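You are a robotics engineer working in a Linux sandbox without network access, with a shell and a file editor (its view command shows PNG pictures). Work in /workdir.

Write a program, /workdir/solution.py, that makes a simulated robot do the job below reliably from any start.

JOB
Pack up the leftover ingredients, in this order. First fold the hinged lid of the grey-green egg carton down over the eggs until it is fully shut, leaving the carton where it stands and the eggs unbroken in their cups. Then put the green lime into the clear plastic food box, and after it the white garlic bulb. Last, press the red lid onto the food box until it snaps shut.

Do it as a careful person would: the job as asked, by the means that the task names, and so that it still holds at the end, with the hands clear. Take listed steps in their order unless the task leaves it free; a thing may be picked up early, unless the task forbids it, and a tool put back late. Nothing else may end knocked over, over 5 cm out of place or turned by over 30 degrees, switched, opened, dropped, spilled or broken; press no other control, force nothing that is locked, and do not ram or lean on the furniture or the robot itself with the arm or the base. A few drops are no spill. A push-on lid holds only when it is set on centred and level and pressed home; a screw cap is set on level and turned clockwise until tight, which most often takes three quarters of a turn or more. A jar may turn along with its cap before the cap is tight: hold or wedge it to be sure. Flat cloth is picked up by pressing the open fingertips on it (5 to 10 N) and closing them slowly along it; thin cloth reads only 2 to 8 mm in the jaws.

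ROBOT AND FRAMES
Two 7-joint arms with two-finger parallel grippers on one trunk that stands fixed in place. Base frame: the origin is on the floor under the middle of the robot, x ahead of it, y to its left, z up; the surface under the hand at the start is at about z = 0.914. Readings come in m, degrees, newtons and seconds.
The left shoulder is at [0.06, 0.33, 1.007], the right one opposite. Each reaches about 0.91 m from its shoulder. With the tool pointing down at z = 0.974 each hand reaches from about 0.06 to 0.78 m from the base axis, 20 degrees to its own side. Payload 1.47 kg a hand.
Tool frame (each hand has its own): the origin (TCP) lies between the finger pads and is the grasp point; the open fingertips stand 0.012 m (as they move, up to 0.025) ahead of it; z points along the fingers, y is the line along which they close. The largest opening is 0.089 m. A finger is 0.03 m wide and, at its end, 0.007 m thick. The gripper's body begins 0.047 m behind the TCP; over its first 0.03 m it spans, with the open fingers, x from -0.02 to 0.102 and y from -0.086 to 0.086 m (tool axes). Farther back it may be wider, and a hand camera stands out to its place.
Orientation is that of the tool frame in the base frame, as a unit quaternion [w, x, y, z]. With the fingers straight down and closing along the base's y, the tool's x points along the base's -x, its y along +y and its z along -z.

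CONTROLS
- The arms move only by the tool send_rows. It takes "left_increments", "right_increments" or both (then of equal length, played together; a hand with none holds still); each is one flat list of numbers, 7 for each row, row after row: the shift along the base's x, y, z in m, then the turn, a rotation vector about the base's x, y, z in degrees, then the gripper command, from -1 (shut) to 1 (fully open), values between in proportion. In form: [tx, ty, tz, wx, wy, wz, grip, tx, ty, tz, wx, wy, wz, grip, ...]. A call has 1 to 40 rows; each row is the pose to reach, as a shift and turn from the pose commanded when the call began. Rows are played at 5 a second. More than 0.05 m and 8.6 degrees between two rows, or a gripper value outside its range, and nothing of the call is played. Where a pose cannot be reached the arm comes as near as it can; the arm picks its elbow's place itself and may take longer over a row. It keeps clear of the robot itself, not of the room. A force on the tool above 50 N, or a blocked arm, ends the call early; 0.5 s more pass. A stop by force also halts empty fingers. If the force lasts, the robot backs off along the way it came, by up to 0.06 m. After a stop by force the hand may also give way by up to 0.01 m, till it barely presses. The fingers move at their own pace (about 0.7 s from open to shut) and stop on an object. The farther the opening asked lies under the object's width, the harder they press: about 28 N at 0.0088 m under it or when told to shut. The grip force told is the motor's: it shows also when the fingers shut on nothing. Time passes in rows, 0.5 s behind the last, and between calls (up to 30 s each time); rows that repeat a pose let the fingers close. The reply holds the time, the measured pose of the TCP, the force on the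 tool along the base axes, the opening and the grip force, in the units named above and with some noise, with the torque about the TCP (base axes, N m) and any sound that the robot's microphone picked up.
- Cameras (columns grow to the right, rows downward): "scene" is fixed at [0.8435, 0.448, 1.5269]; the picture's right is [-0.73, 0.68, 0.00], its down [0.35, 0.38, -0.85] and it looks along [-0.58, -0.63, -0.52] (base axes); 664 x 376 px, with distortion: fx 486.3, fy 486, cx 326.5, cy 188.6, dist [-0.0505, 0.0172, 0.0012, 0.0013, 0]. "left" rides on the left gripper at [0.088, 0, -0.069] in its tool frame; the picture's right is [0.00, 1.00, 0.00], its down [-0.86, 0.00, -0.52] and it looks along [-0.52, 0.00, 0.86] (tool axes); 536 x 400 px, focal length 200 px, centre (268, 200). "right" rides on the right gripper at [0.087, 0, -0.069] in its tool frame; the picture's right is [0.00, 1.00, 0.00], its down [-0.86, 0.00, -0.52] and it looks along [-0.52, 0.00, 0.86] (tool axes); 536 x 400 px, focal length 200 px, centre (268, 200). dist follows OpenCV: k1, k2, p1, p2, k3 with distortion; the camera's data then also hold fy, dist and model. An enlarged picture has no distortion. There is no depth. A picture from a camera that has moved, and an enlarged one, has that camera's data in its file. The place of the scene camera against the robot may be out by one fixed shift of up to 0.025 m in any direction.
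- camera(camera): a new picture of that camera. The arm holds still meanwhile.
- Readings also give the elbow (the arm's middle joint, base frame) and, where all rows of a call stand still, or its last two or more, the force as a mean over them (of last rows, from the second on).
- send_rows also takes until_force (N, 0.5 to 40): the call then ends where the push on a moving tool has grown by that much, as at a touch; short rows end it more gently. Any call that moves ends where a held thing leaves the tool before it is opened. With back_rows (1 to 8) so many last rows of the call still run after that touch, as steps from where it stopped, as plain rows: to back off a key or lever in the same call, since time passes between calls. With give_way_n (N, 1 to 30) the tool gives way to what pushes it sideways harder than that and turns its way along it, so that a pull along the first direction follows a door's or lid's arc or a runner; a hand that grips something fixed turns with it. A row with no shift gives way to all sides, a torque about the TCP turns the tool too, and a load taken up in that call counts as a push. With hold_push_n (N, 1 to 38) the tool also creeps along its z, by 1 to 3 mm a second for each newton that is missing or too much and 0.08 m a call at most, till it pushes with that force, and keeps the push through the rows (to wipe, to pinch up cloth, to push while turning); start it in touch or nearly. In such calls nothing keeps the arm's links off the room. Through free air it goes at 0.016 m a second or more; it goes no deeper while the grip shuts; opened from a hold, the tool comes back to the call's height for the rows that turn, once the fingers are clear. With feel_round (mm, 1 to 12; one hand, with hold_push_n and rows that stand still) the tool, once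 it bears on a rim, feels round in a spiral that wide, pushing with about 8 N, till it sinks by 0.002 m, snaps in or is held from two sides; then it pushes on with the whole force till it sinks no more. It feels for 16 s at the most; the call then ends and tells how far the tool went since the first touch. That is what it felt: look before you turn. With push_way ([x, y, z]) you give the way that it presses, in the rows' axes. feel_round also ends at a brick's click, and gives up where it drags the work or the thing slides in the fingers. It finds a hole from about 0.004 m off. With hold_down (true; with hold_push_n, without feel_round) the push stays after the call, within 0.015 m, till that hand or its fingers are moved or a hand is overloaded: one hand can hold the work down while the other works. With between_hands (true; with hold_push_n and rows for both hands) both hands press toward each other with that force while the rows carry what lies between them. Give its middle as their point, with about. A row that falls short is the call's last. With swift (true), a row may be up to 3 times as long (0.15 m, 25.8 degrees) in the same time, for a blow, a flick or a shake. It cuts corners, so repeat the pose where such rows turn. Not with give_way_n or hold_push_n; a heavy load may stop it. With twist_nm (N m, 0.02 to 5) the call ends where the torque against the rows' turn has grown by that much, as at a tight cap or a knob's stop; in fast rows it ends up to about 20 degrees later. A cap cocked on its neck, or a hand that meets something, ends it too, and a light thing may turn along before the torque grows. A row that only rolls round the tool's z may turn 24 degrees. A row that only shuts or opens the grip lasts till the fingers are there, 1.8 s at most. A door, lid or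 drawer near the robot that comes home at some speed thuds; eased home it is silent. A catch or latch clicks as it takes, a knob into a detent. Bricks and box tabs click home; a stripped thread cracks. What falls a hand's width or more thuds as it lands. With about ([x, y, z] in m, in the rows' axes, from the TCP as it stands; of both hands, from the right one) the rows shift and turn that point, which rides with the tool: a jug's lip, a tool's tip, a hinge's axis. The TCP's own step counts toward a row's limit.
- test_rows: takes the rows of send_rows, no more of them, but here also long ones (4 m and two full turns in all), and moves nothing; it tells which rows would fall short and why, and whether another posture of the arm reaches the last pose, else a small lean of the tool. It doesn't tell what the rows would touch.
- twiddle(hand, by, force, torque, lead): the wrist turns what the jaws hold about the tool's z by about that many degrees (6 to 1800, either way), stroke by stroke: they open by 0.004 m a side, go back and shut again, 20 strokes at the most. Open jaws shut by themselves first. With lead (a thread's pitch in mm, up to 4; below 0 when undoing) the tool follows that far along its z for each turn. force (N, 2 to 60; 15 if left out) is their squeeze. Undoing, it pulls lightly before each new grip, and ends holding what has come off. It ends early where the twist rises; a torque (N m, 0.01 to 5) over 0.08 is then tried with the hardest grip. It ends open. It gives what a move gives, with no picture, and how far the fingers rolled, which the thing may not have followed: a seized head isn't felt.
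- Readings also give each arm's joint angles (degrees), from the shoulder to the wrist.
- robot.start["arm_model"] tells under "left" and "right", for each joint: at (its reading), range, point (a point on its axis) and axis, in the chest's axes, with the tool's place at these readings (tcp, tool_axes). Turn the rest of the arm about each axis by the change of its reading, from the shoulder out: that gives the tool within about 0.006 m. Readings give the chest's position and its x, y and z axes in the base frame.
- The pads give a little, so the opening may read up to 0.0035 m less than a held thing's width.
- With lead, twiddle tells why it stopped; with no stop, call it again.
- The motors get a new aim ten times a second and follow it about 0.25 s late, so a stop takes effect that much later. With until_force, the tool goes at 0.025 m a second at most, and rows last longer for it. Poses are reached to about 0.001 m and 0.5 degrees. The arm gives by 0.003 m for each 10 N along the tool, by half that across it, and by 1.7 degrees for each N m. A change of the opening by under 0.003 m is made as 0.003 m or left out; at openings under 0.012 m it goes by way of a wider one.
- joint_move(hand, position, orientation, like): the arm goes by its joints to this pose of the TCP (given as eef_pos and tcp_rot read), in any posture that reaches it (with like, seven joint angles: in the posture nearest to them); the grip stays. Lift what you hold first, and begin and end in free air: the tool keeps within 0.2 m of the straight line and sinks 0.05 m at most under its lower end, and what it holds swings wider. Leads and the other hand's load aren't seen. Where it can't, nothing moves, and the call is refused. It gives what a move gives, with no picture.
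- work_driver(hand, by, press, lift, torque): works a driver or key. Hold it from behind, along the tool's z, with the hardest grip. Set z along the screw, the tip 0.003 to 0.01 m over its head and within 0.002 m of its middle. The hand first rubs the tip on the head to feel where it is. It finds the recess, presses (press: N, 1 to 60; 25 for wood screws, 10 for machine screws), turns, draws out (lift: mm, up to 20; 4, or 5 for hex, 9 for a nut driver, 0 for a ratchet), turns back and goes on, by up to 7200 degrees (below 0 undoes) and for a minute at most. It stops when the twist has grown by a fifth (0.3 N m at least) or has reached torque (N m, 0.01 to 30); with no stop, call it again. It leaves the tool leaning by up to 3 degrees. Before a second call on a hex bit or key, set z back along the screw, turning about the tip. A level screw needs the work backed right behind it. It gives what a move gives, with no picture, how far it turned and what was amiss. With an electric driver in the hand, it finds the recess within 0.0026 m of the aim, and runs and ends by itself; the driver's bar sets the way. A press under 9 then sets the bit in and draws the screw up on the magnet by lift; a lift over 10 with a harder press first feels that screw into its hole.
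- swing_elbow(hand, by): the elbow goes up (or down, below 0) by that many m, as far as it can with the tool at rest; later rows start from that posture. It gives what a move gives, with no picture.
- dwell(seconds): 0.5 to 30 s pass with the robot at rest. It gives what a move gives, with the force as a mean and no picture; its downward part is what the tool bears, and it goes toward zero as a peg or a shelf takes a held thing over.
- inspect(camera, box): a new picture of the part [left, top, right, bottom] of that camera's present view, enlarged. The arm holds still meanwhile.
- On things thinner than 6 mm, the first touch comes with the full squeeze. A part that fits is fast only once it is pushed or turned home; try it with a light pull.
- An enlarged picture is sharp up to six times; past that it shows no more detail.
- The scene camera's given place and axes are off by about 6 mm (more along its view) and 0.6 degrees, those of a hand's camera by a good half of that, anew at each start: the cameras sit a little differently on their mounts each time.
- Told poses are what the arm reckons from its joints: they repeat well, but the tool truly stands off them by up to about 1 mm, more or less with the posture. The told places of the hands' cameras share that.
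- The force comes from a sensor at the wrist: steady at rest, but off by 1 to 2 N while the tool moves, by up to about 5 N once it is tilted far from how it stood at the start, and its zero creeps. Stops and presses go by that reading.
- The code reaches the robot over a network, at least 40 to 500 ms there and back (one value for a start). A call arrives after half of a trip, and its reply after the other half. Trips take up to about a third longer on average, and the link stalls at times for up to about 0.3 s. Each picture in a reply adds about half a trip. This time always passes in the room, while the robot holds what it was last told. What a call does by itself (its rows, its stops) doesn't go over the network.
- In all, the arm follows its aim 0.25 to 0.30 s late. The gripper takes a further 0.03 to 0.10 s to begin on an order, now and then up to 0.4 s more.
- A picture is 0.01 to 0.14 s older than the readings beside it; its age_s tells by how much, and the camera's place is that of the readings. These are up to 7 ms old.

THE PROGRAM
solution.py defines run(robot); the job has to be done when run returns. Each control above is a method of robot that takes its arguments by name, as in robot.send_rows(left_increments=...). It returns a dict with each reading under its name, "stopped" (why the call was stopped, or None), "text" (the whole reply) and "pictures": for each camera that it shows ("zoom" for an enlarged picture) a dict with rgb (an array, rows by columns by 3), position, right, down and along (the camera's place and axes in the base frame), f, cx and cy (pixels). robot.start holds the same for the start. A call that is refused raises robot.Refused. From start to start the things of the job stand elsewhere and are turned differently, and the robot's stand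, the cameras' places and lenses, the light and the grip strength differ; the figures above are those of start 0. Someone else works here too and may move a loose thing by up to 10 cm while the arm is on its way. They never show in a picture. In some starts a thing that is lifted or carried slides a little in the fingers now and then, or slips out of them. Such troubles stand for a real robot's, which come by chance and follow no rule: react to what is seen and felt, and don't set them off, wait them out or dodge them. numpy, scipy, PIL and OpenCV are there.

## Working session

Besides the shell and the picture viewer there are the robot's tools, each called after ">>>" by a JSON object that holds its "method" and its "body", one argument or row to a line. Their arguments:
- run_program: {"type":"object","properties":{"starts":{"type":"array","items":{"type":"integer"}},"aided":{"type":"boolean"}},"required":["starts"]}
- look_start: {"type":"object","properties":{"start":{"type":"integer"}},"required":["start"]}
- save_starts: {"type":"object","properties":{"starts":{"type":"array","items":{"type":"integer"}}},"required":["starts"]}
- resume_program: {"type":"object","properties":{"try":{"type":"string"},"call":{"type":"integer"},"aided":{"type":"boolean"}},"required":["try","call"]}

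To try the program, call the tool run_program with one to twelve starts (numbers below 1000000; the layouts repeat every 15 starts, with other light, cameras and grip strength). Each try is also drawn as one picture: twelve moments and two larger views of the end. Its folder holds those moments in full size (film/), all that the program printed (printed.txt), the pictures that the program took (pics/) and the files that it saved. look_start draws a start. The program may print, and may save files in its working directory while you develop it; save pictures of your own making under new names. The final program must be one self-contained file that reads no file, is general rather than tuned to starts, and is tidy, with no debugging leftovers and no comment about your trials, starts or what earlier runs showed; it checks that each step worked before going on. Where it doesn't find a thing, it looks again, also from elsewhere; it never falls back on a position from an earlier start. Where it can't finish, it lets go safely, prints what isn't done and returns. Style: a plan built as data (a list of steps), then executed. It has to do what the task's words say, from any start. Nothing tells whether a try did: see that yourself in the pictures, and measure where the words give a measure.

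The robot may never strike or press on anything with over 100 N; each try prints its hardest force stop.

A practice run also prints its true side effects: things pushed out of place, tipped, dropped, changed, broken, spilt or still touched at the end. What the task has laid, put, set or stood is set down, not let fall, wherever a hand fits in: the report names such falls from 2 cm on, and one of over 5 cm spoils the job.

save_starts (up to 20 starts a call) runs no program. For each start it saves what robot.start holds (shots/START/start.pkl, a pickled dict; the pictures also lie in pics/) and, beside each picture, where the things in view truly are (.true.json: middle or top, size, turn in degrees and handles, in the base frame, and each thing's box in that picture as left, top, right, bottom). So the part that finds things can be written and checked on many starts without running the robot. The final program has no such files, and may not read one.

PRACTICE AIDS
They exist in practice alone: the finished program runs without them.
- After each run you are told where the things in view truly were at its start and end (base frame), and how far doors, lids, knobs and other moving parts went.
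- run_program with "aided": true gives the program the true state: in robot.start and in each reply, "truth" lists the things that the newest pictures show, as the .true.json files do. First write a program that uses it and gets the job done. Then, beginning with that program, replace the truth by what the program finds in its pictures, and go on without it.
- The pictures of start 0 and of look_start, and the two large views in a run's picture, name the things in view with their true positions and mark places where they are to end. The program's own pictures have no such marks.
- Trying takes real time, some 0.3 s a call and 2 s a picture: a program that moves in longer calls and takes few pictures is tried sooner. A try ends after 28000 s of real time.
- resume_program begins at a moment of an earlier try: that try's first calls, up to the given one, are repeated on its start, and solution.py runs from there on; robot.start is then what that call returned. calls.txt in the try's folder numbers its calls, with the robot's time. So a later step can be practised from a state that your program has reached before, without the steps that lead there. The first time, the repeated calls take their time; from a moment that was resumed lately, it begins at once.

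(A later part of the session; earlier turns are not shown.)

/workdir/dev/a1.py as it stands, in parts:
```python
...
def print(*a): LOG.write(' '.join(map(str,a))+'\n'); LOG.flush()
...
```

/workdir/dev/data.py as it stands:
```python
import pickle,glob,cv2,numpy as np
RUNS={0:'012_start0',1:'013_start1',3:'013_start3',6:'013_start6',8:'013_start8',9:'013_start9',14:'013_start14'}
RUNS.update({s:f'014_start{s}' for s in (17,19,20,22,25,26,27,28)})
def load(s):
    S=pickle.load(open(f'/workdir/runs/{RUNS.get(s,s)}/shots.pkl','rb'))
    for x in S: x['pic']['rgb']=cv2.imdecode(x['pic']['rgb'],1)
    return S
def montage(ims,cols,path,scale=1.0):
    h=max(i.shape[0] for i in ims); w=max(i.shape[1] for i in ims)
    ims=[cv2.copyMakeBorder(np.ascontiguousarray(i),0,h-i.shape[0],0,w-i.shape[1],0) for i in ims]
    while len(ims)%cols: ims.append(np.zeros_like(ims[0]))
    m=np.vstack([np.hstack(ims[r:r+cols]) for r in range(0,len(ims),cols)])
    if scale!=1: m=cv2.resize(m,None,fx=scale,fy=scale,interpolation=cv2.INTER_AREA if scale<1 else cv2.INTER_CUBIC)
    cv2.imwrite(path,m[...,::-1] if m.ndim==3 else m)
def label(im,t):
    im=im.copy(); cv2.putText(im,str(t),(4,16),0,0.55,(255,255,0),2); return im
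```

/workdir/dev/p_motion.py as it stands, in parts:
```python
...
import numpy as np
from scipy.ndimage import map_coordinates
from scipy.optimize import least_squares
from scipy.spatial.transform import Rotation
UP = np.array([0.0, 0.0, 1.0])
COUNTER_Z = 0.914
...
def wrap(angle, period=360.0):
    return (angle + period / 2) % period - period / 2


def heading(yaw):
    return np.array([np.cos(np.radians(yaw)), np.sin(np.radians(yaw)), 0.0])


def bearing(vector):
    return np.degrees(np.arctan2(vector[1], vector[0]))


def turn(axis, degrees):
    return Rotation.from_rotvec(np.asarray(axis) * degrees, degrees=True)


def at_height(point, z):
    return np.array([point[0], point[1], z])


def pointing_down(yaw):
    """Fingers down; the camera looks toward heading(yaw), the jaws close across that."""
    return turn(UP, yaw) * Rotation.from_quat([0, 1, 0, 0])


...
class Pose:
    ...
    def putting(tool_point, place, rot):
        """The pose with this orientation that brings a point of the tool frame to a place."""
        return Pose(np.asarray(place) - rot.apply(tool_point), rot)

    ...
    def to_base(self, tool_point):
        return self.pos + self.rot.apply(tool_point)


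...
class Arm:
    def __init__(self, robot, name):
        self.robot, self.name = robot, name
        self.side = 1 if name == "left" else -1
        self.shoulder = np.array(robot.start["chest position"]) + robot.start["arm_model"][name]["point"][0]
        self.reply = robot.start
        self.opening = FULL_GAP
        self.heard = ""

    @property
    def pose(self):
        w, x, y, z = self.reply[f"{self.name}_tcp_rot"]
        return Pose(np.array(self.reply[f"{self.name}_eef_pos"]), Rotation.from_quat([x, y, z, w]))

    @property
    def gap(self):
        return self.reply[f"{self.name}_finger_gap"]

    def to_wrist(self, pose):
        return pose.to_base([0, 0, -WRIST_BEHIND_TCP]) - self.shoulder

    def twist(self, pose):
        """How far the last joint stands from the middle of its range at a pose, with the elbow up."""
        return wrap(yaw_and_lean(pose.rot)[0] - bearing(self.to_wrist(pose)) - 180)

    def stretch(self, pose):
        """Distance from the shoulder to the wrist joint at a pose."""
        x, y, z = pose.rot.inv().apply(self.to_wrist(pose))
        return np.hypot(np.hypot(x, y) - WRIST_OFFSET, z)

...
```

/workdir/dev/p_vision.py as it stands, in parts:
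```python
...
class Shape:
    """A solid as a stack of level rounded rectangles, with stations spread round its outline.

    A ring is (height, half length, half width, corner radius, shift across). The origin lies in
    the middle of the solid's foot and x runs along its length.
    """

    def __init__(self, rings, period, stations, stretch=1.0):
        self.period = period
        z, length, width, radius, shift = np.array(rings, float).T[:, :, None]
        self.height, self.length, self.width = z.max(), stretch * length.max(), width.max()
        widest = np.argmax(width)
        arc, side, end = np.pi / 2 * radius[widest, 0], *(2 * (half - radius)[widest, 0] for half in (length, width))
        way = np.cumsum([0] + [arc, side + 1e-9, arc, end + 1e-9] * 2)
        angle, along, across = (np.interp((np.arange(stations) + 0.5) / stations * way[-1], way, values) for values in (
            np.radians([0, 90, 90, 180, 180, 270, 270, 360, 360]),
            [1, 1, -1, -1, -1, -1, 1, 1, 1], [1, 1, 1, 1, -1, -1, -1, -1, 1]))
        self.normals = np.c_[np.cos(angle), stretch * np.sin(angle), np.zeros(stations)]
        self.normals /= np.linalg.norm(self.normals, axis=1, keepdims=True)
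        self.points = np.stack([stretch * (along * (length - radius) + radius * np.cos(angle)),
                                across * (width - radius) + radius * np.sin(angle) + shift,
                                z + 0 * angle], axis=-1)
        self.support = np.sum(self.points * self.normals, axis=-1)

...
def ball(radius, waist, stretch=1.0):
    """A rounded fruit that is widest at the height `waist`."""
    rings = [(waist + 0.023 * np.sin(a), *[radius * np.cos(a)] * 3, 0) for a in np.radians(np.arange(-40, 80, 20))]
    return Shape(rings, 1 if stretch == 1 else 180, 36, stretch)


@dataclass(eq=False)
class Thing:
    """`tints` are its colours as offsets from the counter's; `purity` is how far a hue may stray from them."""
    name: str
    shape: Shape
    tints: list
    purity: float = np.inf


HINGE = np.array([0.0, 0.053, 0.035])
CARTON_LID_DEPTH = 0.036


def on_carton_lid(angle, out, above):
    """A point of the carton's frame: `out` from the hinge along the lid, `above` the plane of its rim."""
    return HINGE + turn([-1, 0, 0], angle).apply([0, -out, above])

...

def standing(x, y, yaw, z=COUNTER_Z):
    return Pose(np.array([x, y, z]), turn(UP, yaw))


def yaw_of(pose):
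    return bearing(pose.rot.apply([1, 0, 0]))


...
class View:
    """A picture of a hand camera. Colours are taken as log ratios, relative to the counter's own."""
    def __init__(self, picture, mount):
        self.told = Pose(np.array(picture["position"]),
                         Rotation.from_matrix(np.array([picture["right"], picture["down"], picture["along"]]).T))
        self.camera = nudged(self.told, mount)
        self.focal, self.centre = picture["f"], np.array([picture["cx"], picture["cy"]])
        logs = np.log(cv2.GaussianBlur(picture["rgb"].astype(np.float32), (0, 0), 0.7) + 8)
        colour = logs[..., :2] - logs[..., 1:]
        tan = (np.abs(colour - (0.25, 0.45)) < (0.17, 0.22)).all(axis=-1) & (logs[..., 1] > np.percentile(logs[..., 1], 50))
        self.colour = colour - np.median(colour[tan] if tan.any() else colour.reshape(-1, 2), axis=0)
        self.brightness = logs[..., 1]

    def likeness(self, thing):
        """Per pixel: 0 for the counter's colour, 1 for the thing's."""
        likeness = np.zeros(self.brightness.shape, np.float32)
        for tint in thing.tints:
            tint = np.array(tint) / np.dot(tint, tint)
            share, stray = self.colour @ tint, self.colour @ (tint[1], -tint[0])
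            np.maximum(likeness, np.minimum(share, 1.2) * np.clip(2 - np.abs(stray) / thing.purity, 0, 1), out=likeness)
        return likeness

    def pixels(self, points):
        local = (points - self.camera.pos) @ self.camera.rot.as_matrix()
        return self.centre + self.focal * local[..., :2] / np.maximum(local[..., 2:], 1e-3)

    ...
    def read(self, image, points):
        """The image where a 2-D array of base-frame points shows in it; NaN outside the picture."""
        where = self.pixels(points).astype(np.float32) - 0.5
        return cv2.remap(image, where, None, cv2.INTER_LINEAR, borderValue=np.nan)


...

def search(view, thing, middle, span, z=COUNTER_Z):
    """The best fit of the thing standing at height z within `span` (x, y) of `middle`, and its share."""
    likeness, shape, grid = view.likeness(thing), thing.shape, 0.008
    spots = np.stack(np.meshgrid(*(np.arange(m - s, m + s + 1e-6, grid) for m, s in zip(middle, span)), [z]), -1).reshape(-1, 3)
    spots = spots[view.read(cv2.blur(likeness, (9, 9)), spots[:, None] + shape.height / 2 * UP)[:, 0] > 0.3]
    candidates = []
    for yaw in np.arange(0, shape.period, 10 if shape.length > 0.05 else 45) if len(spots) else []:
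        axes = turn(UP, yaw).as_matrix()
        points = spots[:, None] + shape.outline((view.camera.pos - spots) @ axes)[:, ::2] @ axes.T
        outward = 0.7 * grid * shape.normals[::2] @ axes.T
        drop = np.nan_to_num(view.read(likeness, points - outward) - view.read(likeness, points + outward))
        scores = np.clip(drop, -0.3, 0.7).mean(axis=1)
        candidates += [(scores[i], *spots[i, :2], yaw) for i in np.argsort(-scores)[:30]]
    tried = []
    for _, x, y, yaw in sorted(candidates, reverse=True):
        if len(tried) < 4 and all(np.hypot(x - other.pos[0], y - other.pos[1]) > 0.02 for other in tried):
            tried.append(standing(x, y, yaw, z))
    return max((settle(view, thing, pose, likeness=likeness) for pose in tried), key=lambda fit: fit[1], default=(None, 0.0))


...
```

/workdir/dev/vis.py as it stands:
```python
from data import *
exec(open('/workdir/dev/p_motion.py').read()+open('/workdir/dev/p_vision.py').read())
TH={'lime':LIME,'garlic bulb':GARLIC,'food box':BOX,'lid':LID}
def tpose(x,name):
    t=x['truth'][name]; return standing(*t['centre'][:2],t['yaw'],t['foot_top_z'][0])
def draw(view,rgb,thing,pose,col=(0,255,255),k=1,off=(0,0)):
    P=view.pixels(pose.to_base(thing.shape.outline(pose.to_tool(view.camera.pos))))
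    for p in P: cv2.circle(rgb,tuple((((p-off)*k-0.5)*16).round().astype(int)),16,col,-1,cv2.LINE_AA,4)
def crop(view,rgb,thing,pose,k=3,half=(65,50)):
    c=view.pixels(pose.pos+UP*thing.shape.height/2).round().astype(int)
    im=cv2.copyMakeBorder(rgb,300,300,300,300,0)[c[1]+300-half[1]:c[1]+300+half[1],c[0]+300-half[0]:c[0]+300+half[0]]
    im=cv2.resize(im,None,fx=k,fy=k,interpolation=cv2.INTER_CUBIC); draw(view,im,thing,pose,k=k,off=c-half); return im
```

View /workdir/dev/v.png

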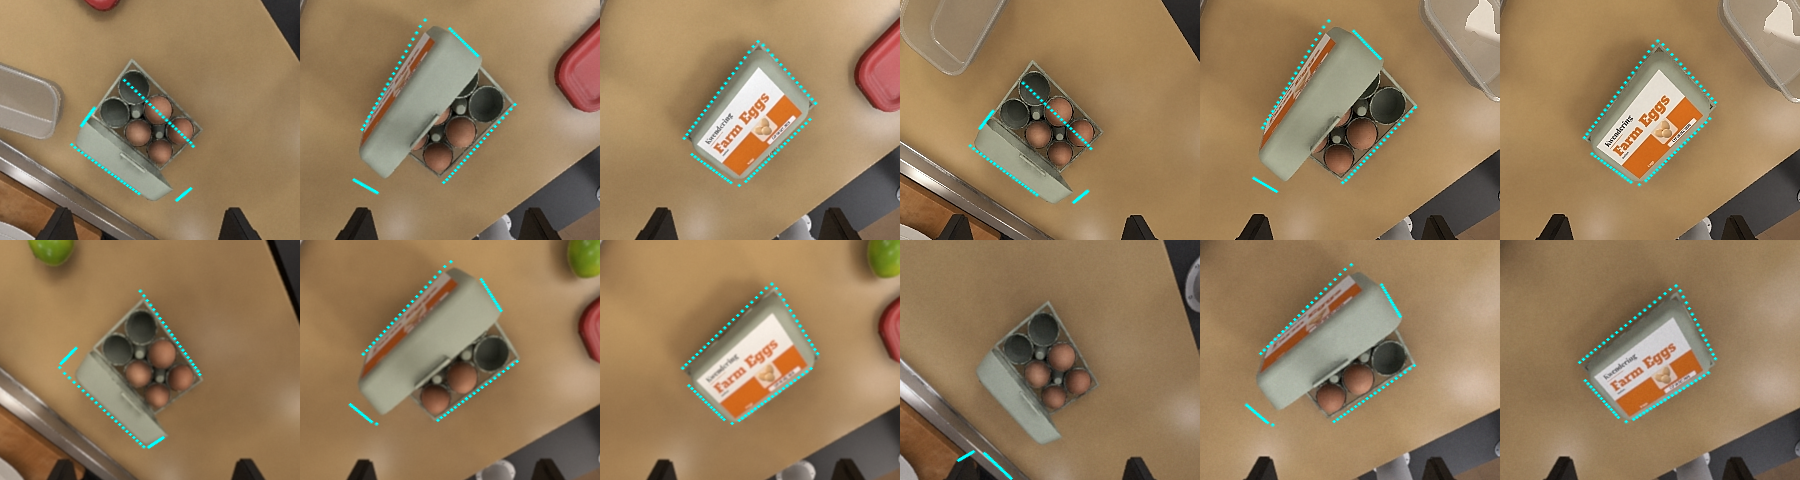

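```bash
cd /workdir/dev && python3 - <<'EOF'
s=open('p_vision.py').read()
a=s.index("@dataclass(eq=False)"); b=s.index("def standing")
s=s[:a]+'''@dataclass(eq=False)
class Thing:
    """`tint` is its colour as an offset from the counter's; `purity` is how far a hue may stray from that."""
    name: str
    shape: Shape
    tint: tuple
    purity: float = np.inf


LIME = Thing("lime", ball(0.0237, 0.021, 1.17), (-0.24, 0.55), 0.5)
GARLIC = Thing("garlic bulb", ball(0.0275, 0.015), (-0.11, -0.24))
BOX = Thing("food box", Shape([(0.002, 0.066, 0.031, 0.015), (0.056, 0.081, 0.045, 0.026)], 180, 72), (-0.08, -0.18))
LID = Thing("red lid", Shape([(0.002, 0.083, 0.0487, 0.032), (0.012, 0.0845, 0.0487, 0.030)], 180, 72), (0.70, -0.29), 0.6)


'''+s[b:]
s=s.replace("A ring is (height, half length, half width, corner radius, shift across). The origin lies in\n    the middle of the solid's foot and x runs along its length.","A ring is (height, half length, half width, corner radius). The origin lies in the middle of\n    the solid's foot and x runs along its length; it looks the same again after `period` degrees.")
s=s.replace("z, length, width, radius, shift = np","z, length, width, radius = np").replace("radius * np.sin(angle) + shift,","radius * np.sin(angle),").replace("*[radius * np.cos(a)] * 3, 0)","*[radius * np.cos(a)] * 3)")
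a=s.index("        likeness = np.zeros(self.brightness.shape"); b=s.index("    def pixels")
s=s[:a]+'''        tint = np.array(thing.tint) / np.dot(thing.tint, thing.tint)
        share, stray = self.colour @ tint, self.colour @ (tint[1], -tint[0])
        return (np.clip(share, 0, 1.2) * np.clip(2 - np.abs(stray) / thing.purity, 0, 1)).astype(np.float32)

'''+s[b:]
s+='''

# ---------------------------------------------------------------- the carton

HINGE = np.array([0.0, 0.053, 0.035])
CARTON_LID_DEPTH = 0.036


def on_carton_lid(angle, points):
    """Points of the carton's frame, given as: along the hinge, out from it, above the plane of the lid's rim."""
    return HINGE + turn([-1, 0, 0], angle).apply(np.multiply(points, (1, -1, 1)))


def corners(half_length, near, far, z):
    return [(x, y, z) for x in (-half_length, half_length) for y in (near, far)]


CARTON_TRAY = np.array(corners(0.068, -0.043, 0.043, 0.0) + corners(0.078, -0.053, 0.053, 0.034))
CARTON_LID = np.array(corners(0.075, 0.002, 0.104, 0.0) + corners(0.066, 0.010, 0.096, CARTON_LID_DEPTH))


def carton_in(view, middle, span):
    """The carton's pose and the angle of its lid, by the best overlap of its two halves with its colours."""
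    redder, yellower = np.moveaxis(cv2.GaussianBlur(view.colour, (0, 0), 1.0), -1, 0)
    pulp = (0.11 * yellower - 0.24 * redder > 0.014) & (np.abs(yellower + 0.2) < 0.1) & (redder < -0.12)
    egg_or_label = (redder > 0.15) & (yellower > -0.15)
    counter = np.hypot(redder, yellower) < 0.18
    votes = np.select([pulp, egg_or_label, counter], [1.0, 0.5, -1.0], 0.2).astype(np.float32)
    spots = grid_round(middle, span, 0.01, COUNTER_Z + 0.05)
    density = np.nan_to_num(view.read(cv2.blur((pulp & view.lit).astype(np.float32), (51, 51)), spots[:, None]))
    if density.max() < 0.15:
        return None

    def cover(values):
        pose, mask = standing(*values[:3]), np.zeros(votes.shape, np.uint8)
        for part in (CARTON_TRAY, on_carton_lid(np.clip(values[3], 0, 150), CARTON_LID)):
            hull = cv2.convexHull((16 * (view.pixels(pose.to_base(part)) - 0.5)).astype(np.int32))
            cv2.fillConvexPoly(mask, hull, 1, shift=4)
        return mask

    def fit(start, rounds):
        simplex = start + np.vstack([np.zeros(4), np.diag([0.015, 0.015, 12, 15])])
        return minimize(lambda values: -cv2.sumElems(cv2.copyTo(votes, cover(values)))[0], start, method="Nelder-Mead",
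                        options=dict(initial_simplex=simplex, maxfev=rounds))

    x, y, _ = spots[np.argmax(density)]
    rough = [fit(np.array([x, y, yaw, angle]), 70) for yaw in range(0, 360, 45) for angle in (5, 80)]
    best = min((fit(result.x, 200) for result in sorted(rough, key=lambda result: result.fun)[:3]), key=lambda result: result.fun)
    if -best.fun < 0.45 * cover(best.x).sum():
        return None
    return standing(*best.x[:3]), np.clip(best.x[3], 0, 150)
'''
s=s.replace("def search(view","""def grid_round(middle, span, step, z):
    axes = [np.arange(m - s, m + s + 1e-6, step) for m, s in zip(middle, span)]
    return np.stack(np.meshgrid(*axes, [z]), axis=-1).reshape(-1, 3)


def search(view""")
s=s.replace("    spots = np.stack(np.meshgrid(*(np.arange(m - s, m + s + 1e-6, grid) for m, s in zip(middle, span)), [z]), -1).reshape(-1, 3)\n","    spots = grid_round(middle, span, grid, z)\n")
s=s.replace("cv2.blur(likeness, (9, 9))","cv2.blur(likeness * view.lit, (9, 9))")
s=s.replace("        self.brightness = logs[..., 1]\n","        self.brightness = logs.max(axis=-1)\n        self.lit = self.brightness > np.percentile(self.brightness, 80) - 0.9\n")
open('p_vision.py','w').write(s)
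s=open('p_motion.py').read().replace("from scipy.ndimage import map_coordinates\n","").replace("import least_squares","import least_squares, minimize"); open('p_motion.py','w').write(s)
EOF
cat > t10.py <<'EOF'
from vis import *
import time
ims=[]
for s in RUNS:
    S=load(s); out='%2d'%s; t=tpose(S[1],'egg box')
    for k,x in enumerate(S[:3]):
        v=View(x['pic'],np.zeros(6)); t0=time.time(); r=carton_in(v,(0.48,0.15),(0.25,0.3))
        if r is None: out+=' | None'; continue
        p,a=r
        out+=' | e %5.1f %5.1f %6.1f a %5.1f'%(*((p.pos-t.pos)[:2]*1e3),wrap(yaw_of(p)+90),a)
        if s in (0,9,17,26):
            im=x['pic']['rgb'].copy()
            for part in (CARTON_TRAY,on_carton_lid(a,CARTON_LID)): cv2.polylines(im,[cv2.convexHull(v.pixels(p.to_base(part)).astype(np.int32))],True,(0,255,255))
            ims.append(im[20:260,120:420])
    print(out,'%.1fs'%(time.time()-t0))
montage(ims,6,'v.png')
EOF
python3 t10.py
```

```text
 0 | None | e  29.6   0.5  179.2 a  15.4 | None 0.2s
 1 | None | e  -0.3  -4.7   -0.3 a  74.5 | None 0.2s
 3 | None | e  28.9   3.8 -179.6 a  14.5 | None 0.2s
 6 | None | e  37.0  -2.6  179.2 a  25.0 | None 0.2s
 8 | None | e  30.7   0.7  179.1 a  36.2 | None 0.2s
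 9 | None | e  29.6   1.7  179.3 a  21.6 | None 0.2s
14 | None | e  32.3  -9.5  176.5 a  19.5 | None 0.2s
17 | None | e  26.4   0.6  179.5 a  37.0 | None 0.2s
19 | None | e   0.9  -0.1   -1.2 a  75.1 | None 0.2s
20 | None | e  -3.8  -6.6   -0.4 a  74.3 | None 0.2s
22 | None | e   0.9   0.7   -1.2 a  74.0 | None 0.2s
25 | None | e   0.6  -3.5   -0.2 a  75.7 | None 0.2s
26 | None | e  22.5   2.2  178.6 a   8.2 | None 0.2s
27 | None | e  24.5   0.6  176.2 a   7.8 | None 0.2s
28 | None | e  29.9   3.9  179.6 a  22.0 | None 0.2s
```

View /workdir/dev/v.png

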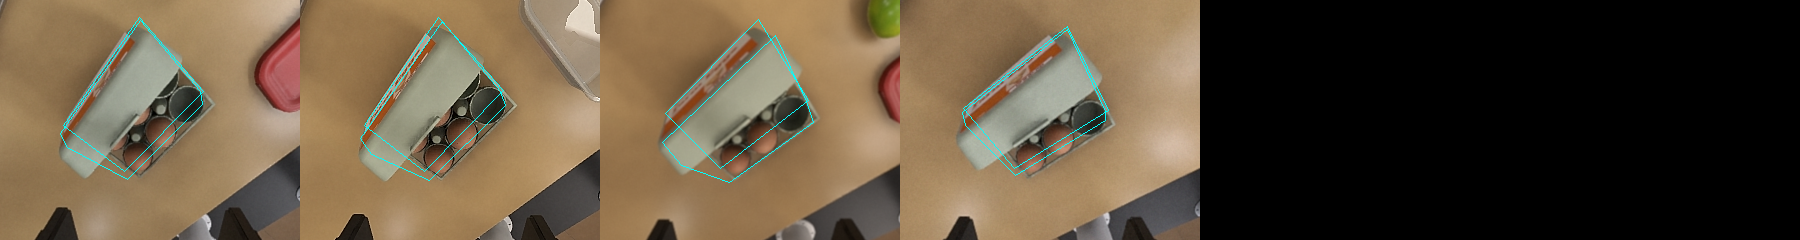

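```bash
cd /workdir/dev && cat > t11.py <<'EOF'
from vis import *
ims=[]
for s in (0,9,26):
    S=load(s)
    for k,x in enumerate(S[:3]):
        v=View(x['pic'],np.zeros(6))
        redder, yellower = np.moveaxis(cv2.GaussianBlur(v.colour, (0, 0), 1.0), -1, 0)
        pulp = (0.11 * yellower - 0.24 * redder > 0.014) & (np.abs(yellower + 0.2) < 0.1) & (redder < -0.12)
        egg = (redder > 0.15) & (yellower > -0.15); counter = np.hypot(redder, yellower) < 0.18
        im=np.full(pulp.shape+(3,),128,np.uint8); im[counter]=0; im[egg]=(255,120,0); im[pulp]=(0,255,0); im[~v.lit]//=2
        ims.append(im)
montage(ims,3,'v.png')
EOF
python3 t11.py
```

```text
(no output)
```

View /workdir/dev/v.png

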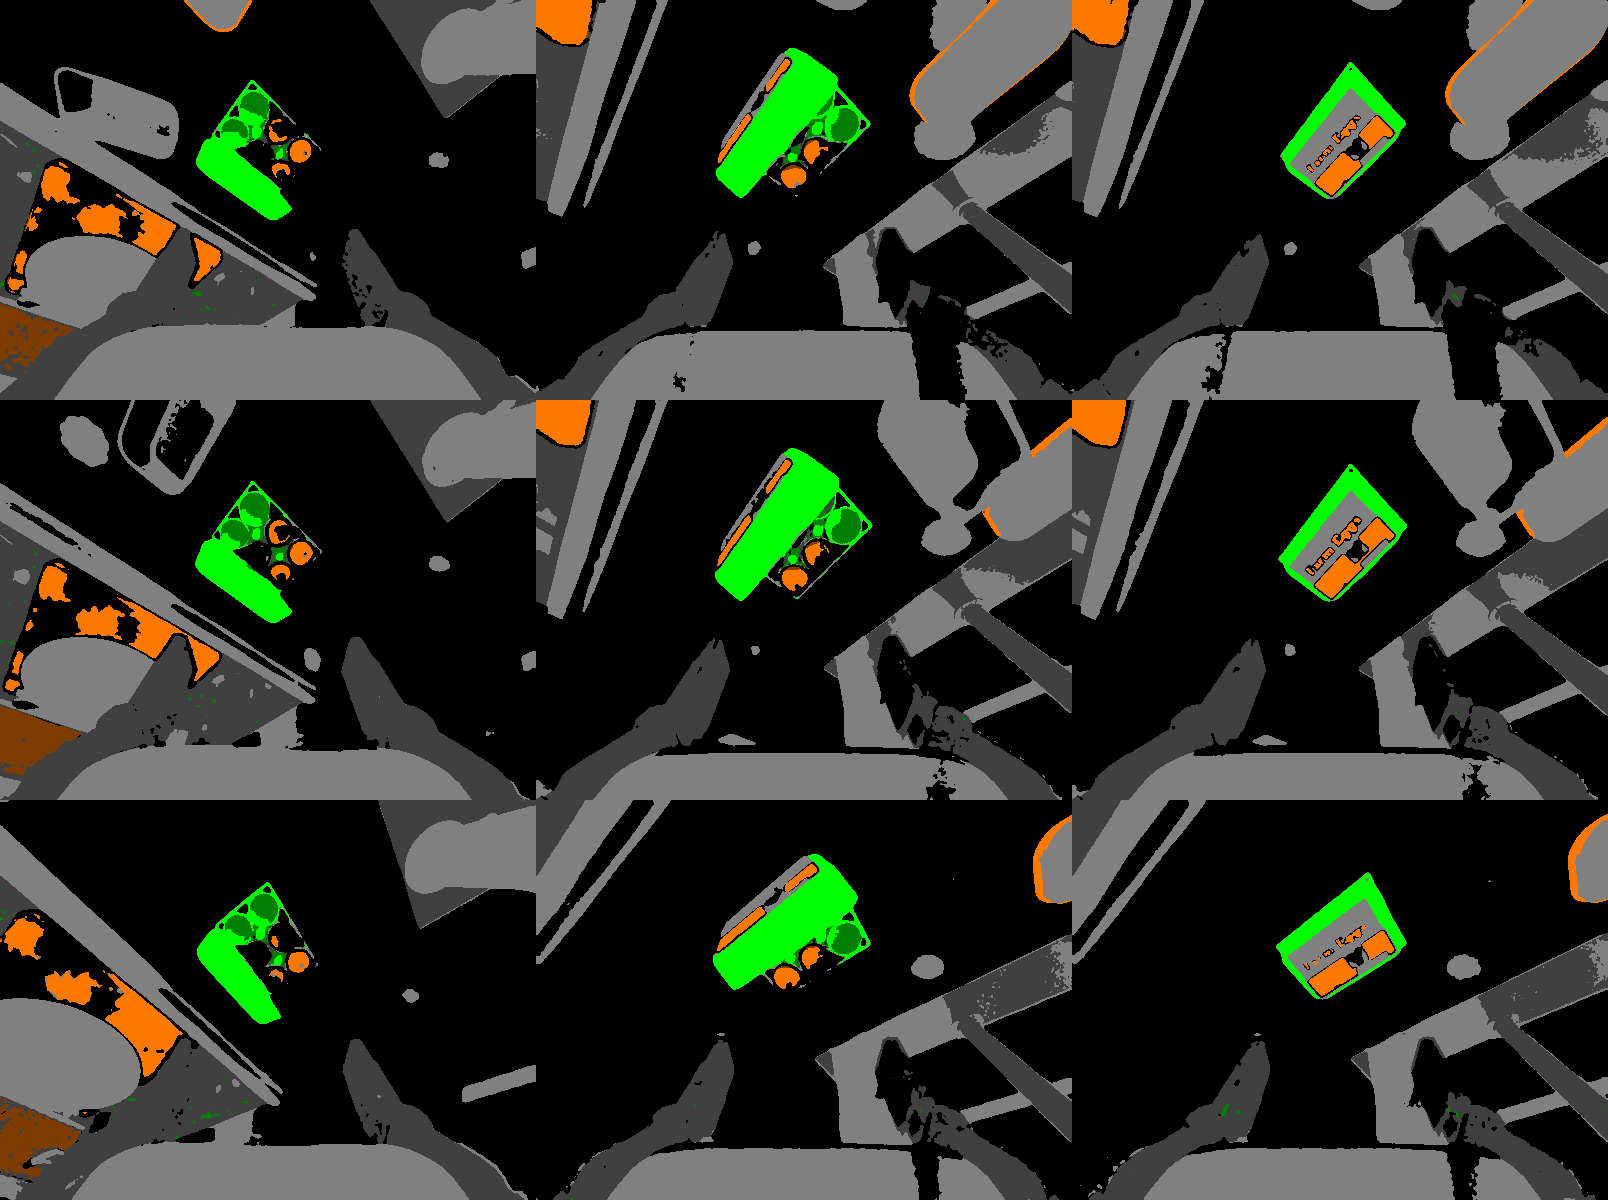

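```bash
cd /workdir/dev && python3 - <<'EOF'
s=open('p_vision.py').read()
a=s.index("    egg_or_label ="); b=s.index("    spots = grid_round(middle, span, 0.01")
s=s[:a]+'''    filled = cv2.morphologyEx((view.busy | (np.hypot(redder, yellower) > 0.2)).astype(np.uint8), cv2.MORPH_CLOSE, np.ones((9, 9)))
    votes = np.select([pulp, cv2.erode(filled, np.ones((3, 3))) > 0], [1.0, 0.7], -1.0).astype(np.float32)
'''+s[b:]
s=s.replace("    def likeness(self, thing):",'''    @property
    def busy(self):
        """Where there are sharp edges; the bare counter has none, not even in its glare and shadows."""
        layers = np.dstack([self.brightness, 1.5 * self.colour])
        detail = cv2.GaussianBlur(layers, (0, 0), 0.8) - cv2.GaussianBlur(layers, (0, 0), 2.5)
        return np.linalg.norm(detail, axis=-1) > 0.03

    def likeness(self, thing):''')
open('p_vision.py','w').write(s)
EOF
python3 t10.py; cat > t11.py <<'EOF'
from vis import *
ims=[]
for s,tag in ((0,'carton'),(26,'carton'),(8,'lime'),(6,'garlic bulb'),(17,'lime'),(9,'garlic bulb'),(27,'garlic bulb'),(25,'garlic bulb'),(9,'lid before')):
    x=[x for x in load(s) if x['tag']==tag][0]; v=View(x['pic'],np.zeros(6)); im=x['pic']['rgb'].copy(); im[v.busy]=(0,255,255); ims.append(label(im,s))
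montage(ims,3,'v2.png')
EOF
python3 t11.py
```

```text
 0 | e  -5.1  -2.2   -0.3 a  74.7 | e   0.9  -3.2   -0.6 a  72.9 | e -194.9 -179.2   -5.5 a 150.0 0.2s
 1 | e  -8.4  -5.2    0.4 a  79.7 | e   0.7  -5.7   -0.1 a  75.8 | e   3.4  -6.5 -180.0 a  12.6 0.2s
 3 | e  -1.8  -2.3   -0.1 a  74.8 | e  -0.5   0.0   -0.1 a  73.7 | e   1.9   0.7 -179.6 a   2.6 0.2s
 6 | e  -3.8  -8.9   -0.2 a  77.0 | e   5.3  -3.7   -1.4 a  73.6 | e   7.3  -3.7  179.9 a   7.6 0.2s
 8 | e  -2.3  -2.8   -0.0 a  76.9 | e   0.7  -2.2    0.3 a  73.9 | e   3.0  -2.7  180.0 a   8.0 0.2s
 9 | e  -2.6  -0.5   -0.4 a  75.6 | e  -1.5  -1.5   -1.3 a  73.4 | e   0.7  -0.7  179.7 a   5.0 0.2s
14 | e -10.8  -6.2    0.4 a  78.0 | e   3.5  -9.6    0.3 a  74.8 | e   5.4  -9.1 -179.8 a   8.7 0.2s
17 | e  -5.6   1.3   -0.1 a  77.2 | e  -4.6  -2.5   -0.3 a  74.6 | e  -1.6  -2.4  180.0 a   6.8 0.2s
19 | e  -2.4  -5.6   -0.5 a  79.0 | e   3.1  -1.8   -0.7 a  74.7 | e   4.5  -1.2  179.6 a  11.2 0.2s
20 | e -10.6  -0.6    0.2 a  78.8 | e  -2.3  -7.3    0.3 a  75.1 | e   0.5  -8.6 -179.8 a  10.7 0.2s
22 | e  -3.0  -4.9   -0.1 a  78.7 | e   2.4  -0.9   -0.3 a  74.6 | e   4.9  -2.0  180.0 a  11.6 0.2s
25 | e  -6.5  -4.1   -0.4 a  79.2 | e   3.6  -4.6   -0.3 a  74.6 | e   4.9  -5.4  179.8 a  11.4 0.2s
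26 | e  -2.6   3.8   -0.2 a  75.6 | e  -5.3   0.2   -0.1 a  74.2 | e  -2.8   0.2 -179.8 a   3.9 0.2s
27 | e  -2.4  -2.9   -0.3 a  76.7 | e  -0.5  -0.9   -0.8 a  73.9 | e   1.7  -0.4  179.7 a   7.2 0.2s
28 | e   0.3  -1.2   -0.2 a  77.3 | e   0.9   1.5   -3.1 a  71.3 | e   3.3   1.5  179.8 a  10.7 0.2s
```

View /workdir/dev/v2.png

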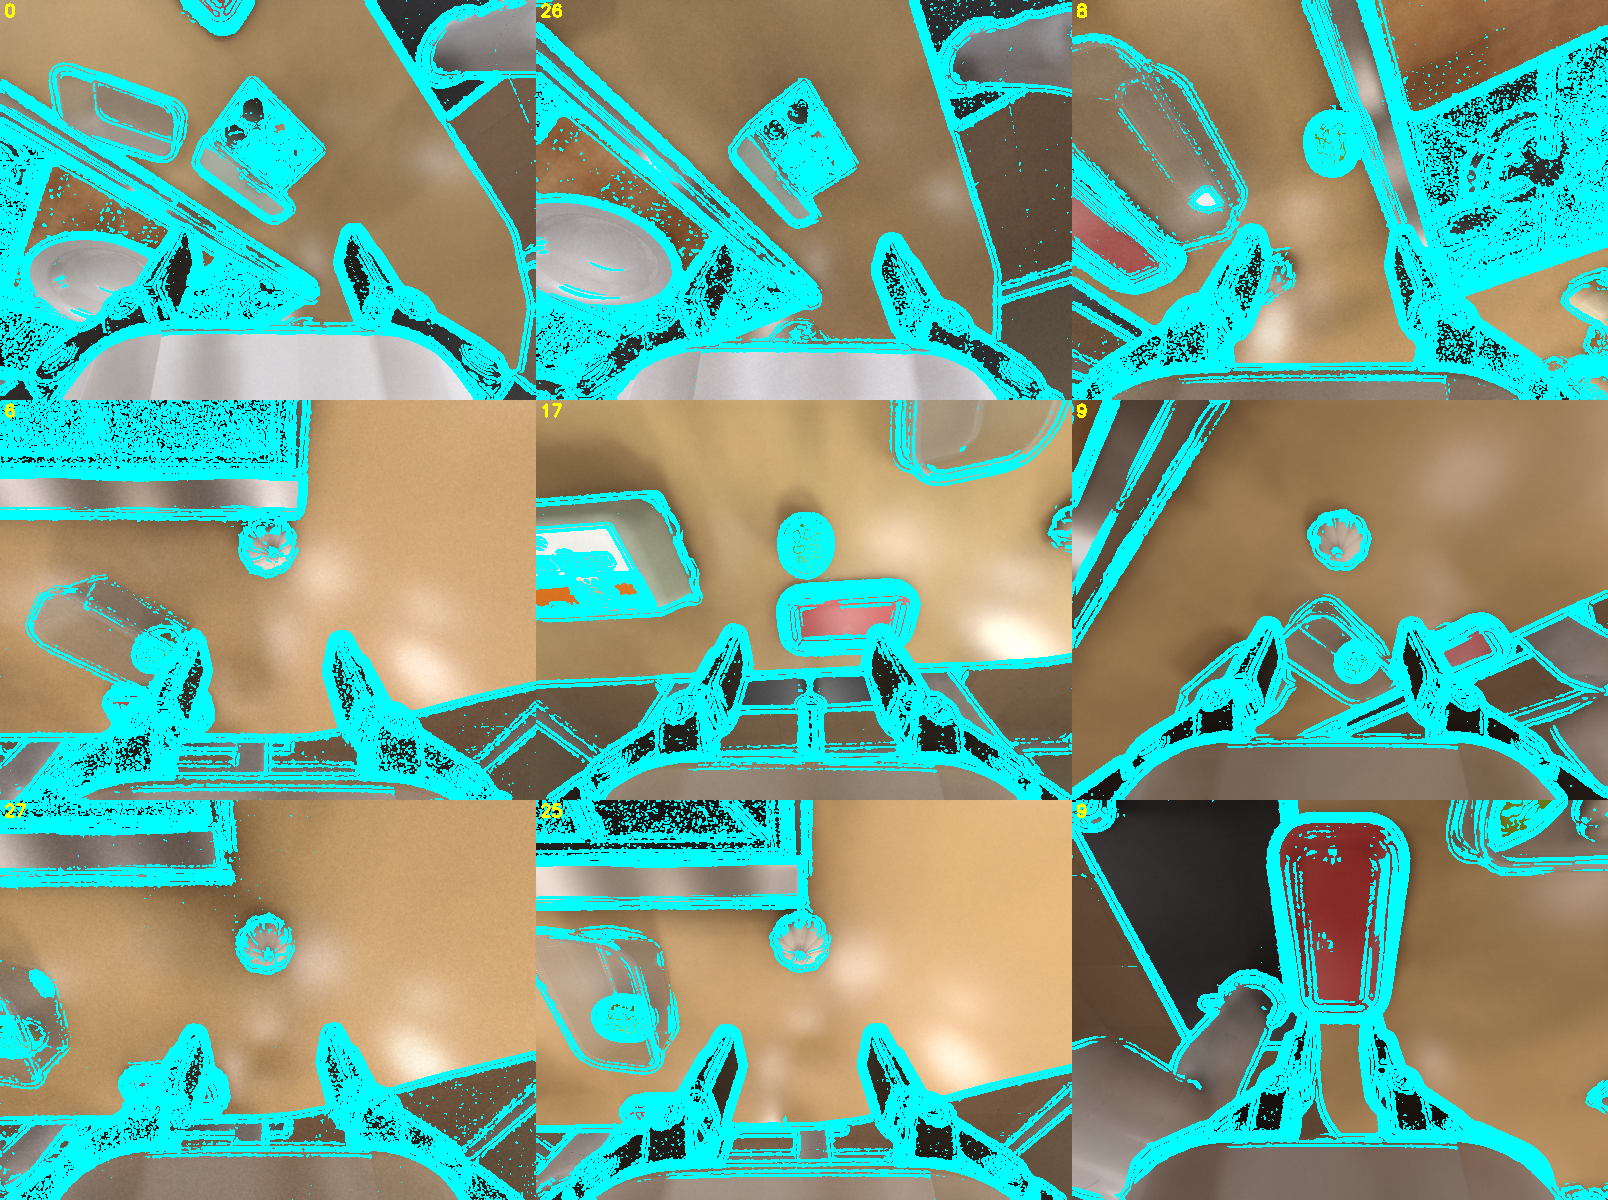

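```bash
cd /workdir/dev && python3 - <<'EOF'
s=open('p_vision.py').read()
a=s.index("    filled = cv2.morph"); b=s.index("    spots = grid_round(middle, span, 0.01")
s=s[:a]+'''    pulp = cv2.medianBlur(pulp.astype(np.uint8), 5)
    filled = cv2.erode(cv2.dilate(view.busy | (np.hypot(redder, yellower) > 0.2), np.ones((7, 7))), np.ones((13, 13)))
    votes = np.select([pulp > 0, filled & cv2.dilate(pulp, np.ones((61, 61))) > 0], [1.0, 0.7], -1.0).astype(np.float32)
'''+s[b:]
s=s.replace("return np.linalg.norm(detail, axis=-1) > 0.03","return cv2.medianBlur((np.linalg.norm(detail, axis=-1) > 0.03).astype(np.uint8), 3)")
open('p_vision.py','w').write(s)
EOF
python3 t10.py; cat > t12.py <<'EOF'
from vis import *
import types
st=pickle.load(open('../shots/0/start.pkl','rb')); A=Arm(types.SimpleNamespace(start=st),'right')
for s in RUNS:
    S=load(s); T={}
    for x in S[:8]: T.update(x['truth'])
    b=T['food box']; X=at_height(b['centre'],0.975); out='%2d box %s %4d lid %s lime %s gar %s car %s'%(s%15,b['centre'][:2],b['yaw'],T['lid']['centre'][:2],T['lime']['centre'][:2],T['garlic bulb']['centre'][:2],T['egg box']['centre'][:2])
    for k in (90,-90):
        n=heading(b['yaw']+k); sg=1; R0=pointing_down(bearing(n)-90*sg); O=np.array([0,-0.0034*sg,0.0381])
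        P=lambda th,sn,dz: Pose.putting(O,X+(sn-0.045)*n+dz*UP,turn(np.cross(n,UP),th)*R0)
        out+=' | nx %.1f %.3f %.3f'%(n[0],A.stretch(P(0,0.004,0.03)),A.stretch(P(20,0,0.02)))
    print(out)
EOF
python3 t12.py
```

```text
 0 | e  -0.9   0.4   -0.7 a  70.0 | e  32.2   0.2  179.6 a  36.7 | e   0.3   0.0 -178.9 a   0.0 0.2s
 1 | e  -4.5  -2.2   -0.3 a  75.5 | e  -0.1  -4.5   -0.4 a  75.0 | e   0.2  -3.9 -179.7 a   2.9 0.2s
 3 | e   2.5  -0.0   -0.8 a  70.5 | e  30.6   3.4  179.6 a  34.4 | e  -0.8   3.7 -179.8 a   0.0 0.2s
 6 | e  -0.4  -6.9   -0.1 a  72.6 | e   4.1  -3.7    0.3 a  74.0 | e   4.4  -1.1 -179.8 a   0.0 0.2s
 8 | e   2.2  -1.1   -1.6 a  72.4 | e  -0.7  -0.8   -0.8 a  73.2 | e   0.1   0.2    0.2 a   0.0 0.2s
 9 | e   1.0   1.3   -1.3 a  71.2 | e  -0.8   0.3   -2.4 a  70.2 | e  -1.3   1.3 -179.7 a   0.0 0.2s
14 | e  -7.0  -3.9   -0.2 a  73.8 | e   2.9  -8.4   -0.5 a  73.3 | e   2.9  -7.3    0.2 a   0.1 0.2s
17 | e  -1.6   3.7   -0.9 a  72.8 | e  -4.7  -1.5   -1.0 a  72.5 | e  -3.9   0.0 -179.9 a   0.0 0.2s
19 | e   1.4  -3.5   -1.1 a  74.2 | e   1.8  -0.3   -0.6 a  75.0 | e   1.8   1.4  179.8 a   1.1 0.2s
20 | e  -6.6   1.7   -0.7 a  74.0 | e  -2.9  -6.9   -0.2 a  73.9 | e  -2.5  -5.4    0.2 a   0.0 0.2s
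22 | e   1.4  -2.1   -0.6 a  74.2 | e   1.0   0.1   -0.4 a  74.6 | e   1.5   1.6 -179.9 a   0.0 0.2s
25 | e  -2.5  -1.3   -1.1 a  74.8 | e   1.3  -3.7   -0.6 a  75.2 | e   2.1  -1.8  179.7 a   2.2 0.2s
26 | e   1.9   6.1   -0.3 a  70.8 | e  -6.4   0.5    0.2 a  71.9 | e  -4.9   2.3 -179.0 a   0.0 0.2s
27 | e   1.7  -1.3   -1.1 a  72.3 | e  -2.5   0.2   -0.7 a  73.9 | e  -0.6   1.8   -0.1 a   0.0 0.2s
28 | e   4.4   1.0   -0.8 a  72.6 | e  -0.9   2.4   -1.8 a  72.3 | e  -1.2   4.2  180.0 a   0.0 0.2s
 0 box [0.541, -0.059]  -68 lid [0.32, -0.09] lime [0.513, -0.328] gar [0.594, -0.337] car [0.43, 0.13] | nx 0.9 0.522 0.414 | nx -0.9 0.586 0.681
 1 box [0.701, -0.092]   94 lid [0.462, -0.1] lime [0.588, -0.416] gar [0.583, -0.057] car [0.53, 0.18] | nx -1.0 0.704 0.798 | nx 1.0 0.638 0.533
 3 box [0.629, -0.1] -177 lid [0.42, -0.092] lime [0.635, -0.381] gar [0.667, -0.485] car [0.53, 0.13] | nx 0.1 0.620 0.655 | nx -0.1 0.598 0.567
 6 box [0.61, -0.205] -133 lid [0.42, -0.185] lime [0.538, -0.449] gar [0.714, -0.377] car [0.53, 0.13] | nx 0.7 0.547 0.490 | nx -0.7 0.583 0.640
 8 box [0.523, 0.036]   82 lid [0.37, 0.0] lime [0.665, -0.019] gar [0.51, -0.151] car [0.48, 0.23] | nx -1.0 0.611 0.679 | nx 1.0 0.565 0.493
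 9 box [0.388, -0.051]    1 lid [0.239, -0.15] lime [0.489, -0.462] gar [0.497, -0.146] car [0.43, 0.13] | nx -0.0 0.436 0.375 | nx 0.0 0.473 0.534
14 box [0.621, -0.287]  -69 lid [0.37, -0.315] lime [0.457, -0.408] gar [0.551, -0.469] car [0.48, 0.13] | nx 0.9 0.532 0.428 | nx -0.9 0.595 0.686
 2 box [0.61, -0.132]    8 lid [0.37, -0.068] lime [0.476, -0.021] gar [0.48, -0.306] car [0.48, 0.18] | nx -0.1 0.576 0.559 | nx 0.1 0.590 0.613
 4 box [0.532, 0.002]  178 lid [0.357, -0.1] lime [0.559, -0.238] gar [0.505, -0.377] car [0.43, 0.18] | nx -0.0 0.596 0.657 | nx 0.0 0.557 0.495
 5 box [0.61, -0.065]  -84 lid [0.37, -0.064] lime [0.579, -0.311] gar [0.398, -0.222] car [0.48, 0.18] | nx 1.0 0.574 0.471 | nx -1.0 0.637 0.728
 7 box [0.62, -0.135]   29 lid [0.37, -0.196] lime [0.404, -0.388] gar [0.551, -0.341] car [0.48, 0.23] | nx -0.5 0.596 0.616 | nx 0.5 0.585 0.571
10 box [0.6, -0.102]  168 lid [0.315, -0.05] lime [0.45, -0.232] gar [0.658, -0.304] car [0.48, 0.23] | nx -0.2 0.603 0.661 | nx 0.2 0.566 0.508
11 box [0.548, -0.133]  156 lid [0.32, -0.152] lime [0.564, -0.374] gar [0.546, -0.277] car [0.43, 0.23] | nx -0.4 0.556 0.626 | nx 0.4 0.510 0.436
12 box [0.594, -0.068]  -19 lid [0.42, -0.225] lime [0.659, -0.251] gar [0.683, -0.39] car [0.53, 0.18] | nx 0.3 0.568 0.494 | nx -0.3 0.615 0.686
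13 box [0.527, -0.141] -114 lid [0.37, -0.293] lime [0.608, -0.281] gar [0.63, -0.455] car [0.48, 0.13] | nx 0.9 0.492 0.421 | nx -0.9 0.536 0.603
```

```bash
cd /workdir/dev && python3 - <<'EOF'
import pickle,numpy as np
st=pickle.load(open('../shots/0/start.pkl','rb'))
m=st['arm_model']['right']
for k,v in m.items(): print(k,v)
print(st['text'][:600])
EOF
cat ../runs/013_start1/log.txt | cut -c1-250; sed -n 1,200p ../runs/014_start28/calls.txt | tail -8 | cut -c1-300; cat ../runs/014_start28/printed.txt | tail -20 | cut -c1-300
```

```text
at [53.42, -24.48, -9.25, 82.21, -4.45, 121.91, -137.31]
range [[-175.0, 175.0], [-116.0, 118.0], [-175.0, 175.0], [-3.0, 181.0], [-175.0, 175.0], [-95.0, 178.0], [-175.0, 175.0]]
point [[0.06, -0.33, 0.0], [0.06, -0.33, 0.0], [-0.0123, -0.4275, 0.2667], [0.0225, -0.3947, 0.2881], [0.2106, -0.2299, 0.5347], [0.2106, -0.2299, 0.5347], [0.2665, -0.1784, 0.4377]]
axis [[0.0, 0.0, 1.0], [-0.8031, 0.5959, 0.0], [-0.2469, -0.3328, 0.9101], [-0.7054, 0.7057, 0.0666], [0.6248, 0.5747, 0.5285], [-0.6773, 0.7357, 0.0008], [-0.0006, 0.0005, -1.0]]
slides [False, False, False, False, False, False, False]
tcp [0.2664, -0.1784, 0.2879]
tool_axes [[-1.0, 0.0009, 0.0006], [0.0009, 1.0, 0.0005], [-0.0006, 0.0005, -1.0]]
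clock: 0.0
left_eef_pos: [0.2999, 0.1125, 1.2767]
left_tcp_rot: [0.0, 0.0, 1.0, 0.0]
left_wrist_force: [0.0, 0.0, 0.0]
left_wrist_torque: [0.0, 0.0, 0.0]
left_finger_gap: 0.0889
left_finger_force: 0.0
left_joint angles: [41.5, -15.2, 0.5, 79.1, 0.1, 116.0, -138.0]
left_elbow: [0.0403, 0.347, 1.304]
right_eef_pos: [0.2662, -0.1784, 1.295]
right_tcp_rot: [0.0, 0.001, 1.0, 0.0]
right_wrist_force: [0.0, 0.0, 0.0]
right_wrist_torque: [0.0, 0.0, 0.0]
right_finger_gap: 0.0889
right_finger_force: 0.1
right_joint angles: [53.4, -24.5, -9.3, 82.2, -4.5, 121.9, -137.3]
right_elbow: [0.0222, -0.3952, 1.29
52 109.3 s camera
53 113.9 s send_rows
54 114.5 s camera
55 116.4 s send_rows
56 116.7 s camera
57 120.4 s send_rows
58 121.6 s send_rows
59 123.6 s send_rows
Traceback (most recent call last):
  File "solution.py", line 307, in run
    s.carton(); s.survey(); s.fruit('lime',0.926,0.035); s.fruit('garlic bulb',0.924,0.031); s.lid()
                                                                                             ~~~~~^^
  File "solution.py", line 282, in lid
    A.go(g.raised(0.09),pace=0.012); s.shot(A,'lid held'); print(' lifted',A.pose.to_tool(s.c('lid')).round(4),s.T['lid']['tilt'])
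    ~~~~^^^^^^^^^^^^^^^^^^^^^^^^^^^
  File "solution.py", line 168, in go
    raise Setback(f"the {self.name} hand did not get through: {stopped or 'it fell short'}")
<run_path>.Setback: the right hand did not get through: stopped in row 6 (right hand): the held thing left the tool; the commanded pose is now the measured onecat: ../runs/013_start1/log.txt: No such file or directory
```

```bash
cd /workdir && grep -v "^   *[0-9]" runs/013_start1/printed.txt | tail -22 | cut -c1-220; grep "^   *[0-9]" runs/013_start1/printed.txt | cut -c1-260 | tail; python3 -c "
import numpy as np
P=np.array([[0.06,-0.33,0],[0.0225,-0.3947,0.2881],[0.2106,-0.2299,0.5347]]); print(np.linalg.norm(np.diff(P,axis=0),axis=1))"
```

```text
 arc None -0.0 heard: click
 press True [0.50510311 0.18014881 0.9843416 ] -0.0 heard: click
 grasp lime None 0.0445 lean 0.0 [ 0.     -0.0001  0.0156]
 held [-0.0003  0.      0.0161] 0.0445
 set None True dz 0.0010 lime e -34 n -0 z 0.943 dyaw 89 tilt 13 | box [0.701, -0.092] 95.0
 open lime e -35 n -4 z 0.941 dyaw 88 tilt 0 | box [0.701, -0.094] 95.0
 up lime e -35 n -4 z 0.941 dyaw 88 tilt 0 | box [0.701, -0.094] 95.0 lime e -35 n -4 z 0.941 dyaw 88 tilt 0 | box [0.701, -0.094] 95.0
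 grasp garlic bulb None 0.0557 lean 0.0 [-0.0001  0.0004  0.009 ]
 held [-0.0005  0.0013  0.0092] 0.0557
 set None True dz 0.0022 garlic bulb e 30 n 1 z 0.946 dyaw -31 tilt 15 | box [0.701, -0.092] 94.0
 open garlic bulb e 35 n -2 z 0.944 dyaw -30 tilt 0 | box [0.7, -0.088] 94.0
 up garlic bulb e 35 n -1 z 0.944 dyaw -30 tilt 0 | box [0.7, -0.088] 94.0 lime e -41 n -3 z 0.941 dyaw 86 tilt 0 | box [0.7, -0.088] 94.0
 lid grasp True [ 0.001  -0.0007  0.0008] 0.012
 lifted [0.0003 0.0426 0.03  ] 1
 held [0.0002 0.0433 0.0295] 0.012 22 lean 22.0
 stretch 0.626 0.538
 seat None True dz -0.0067 lid e -0 n -1 z 0.976 dyaw 0 tilt 1 | box [0.703, -0.088] 94.0
 released lid e 0 n 0 z 0.975 dyaw 1 tilt 0 | box [0.703, -0.088] 93.0
 press 14 0.0007 heard: snap
 end lid e 0 n 0 z 0.973 dyaw 0 tilt 0 | box [0.703, -0.087] 93.0 lime e -41 n -3 z 0.941 dyaw 86 tilt 0 | box [0.703, -0.087] 93.0 garlic bulb e 34 n -3 z 0.944 dyaw -30 tilt 0 | box [0.703, -0.087] 93.0
[0.29764736 0.35121533]
```

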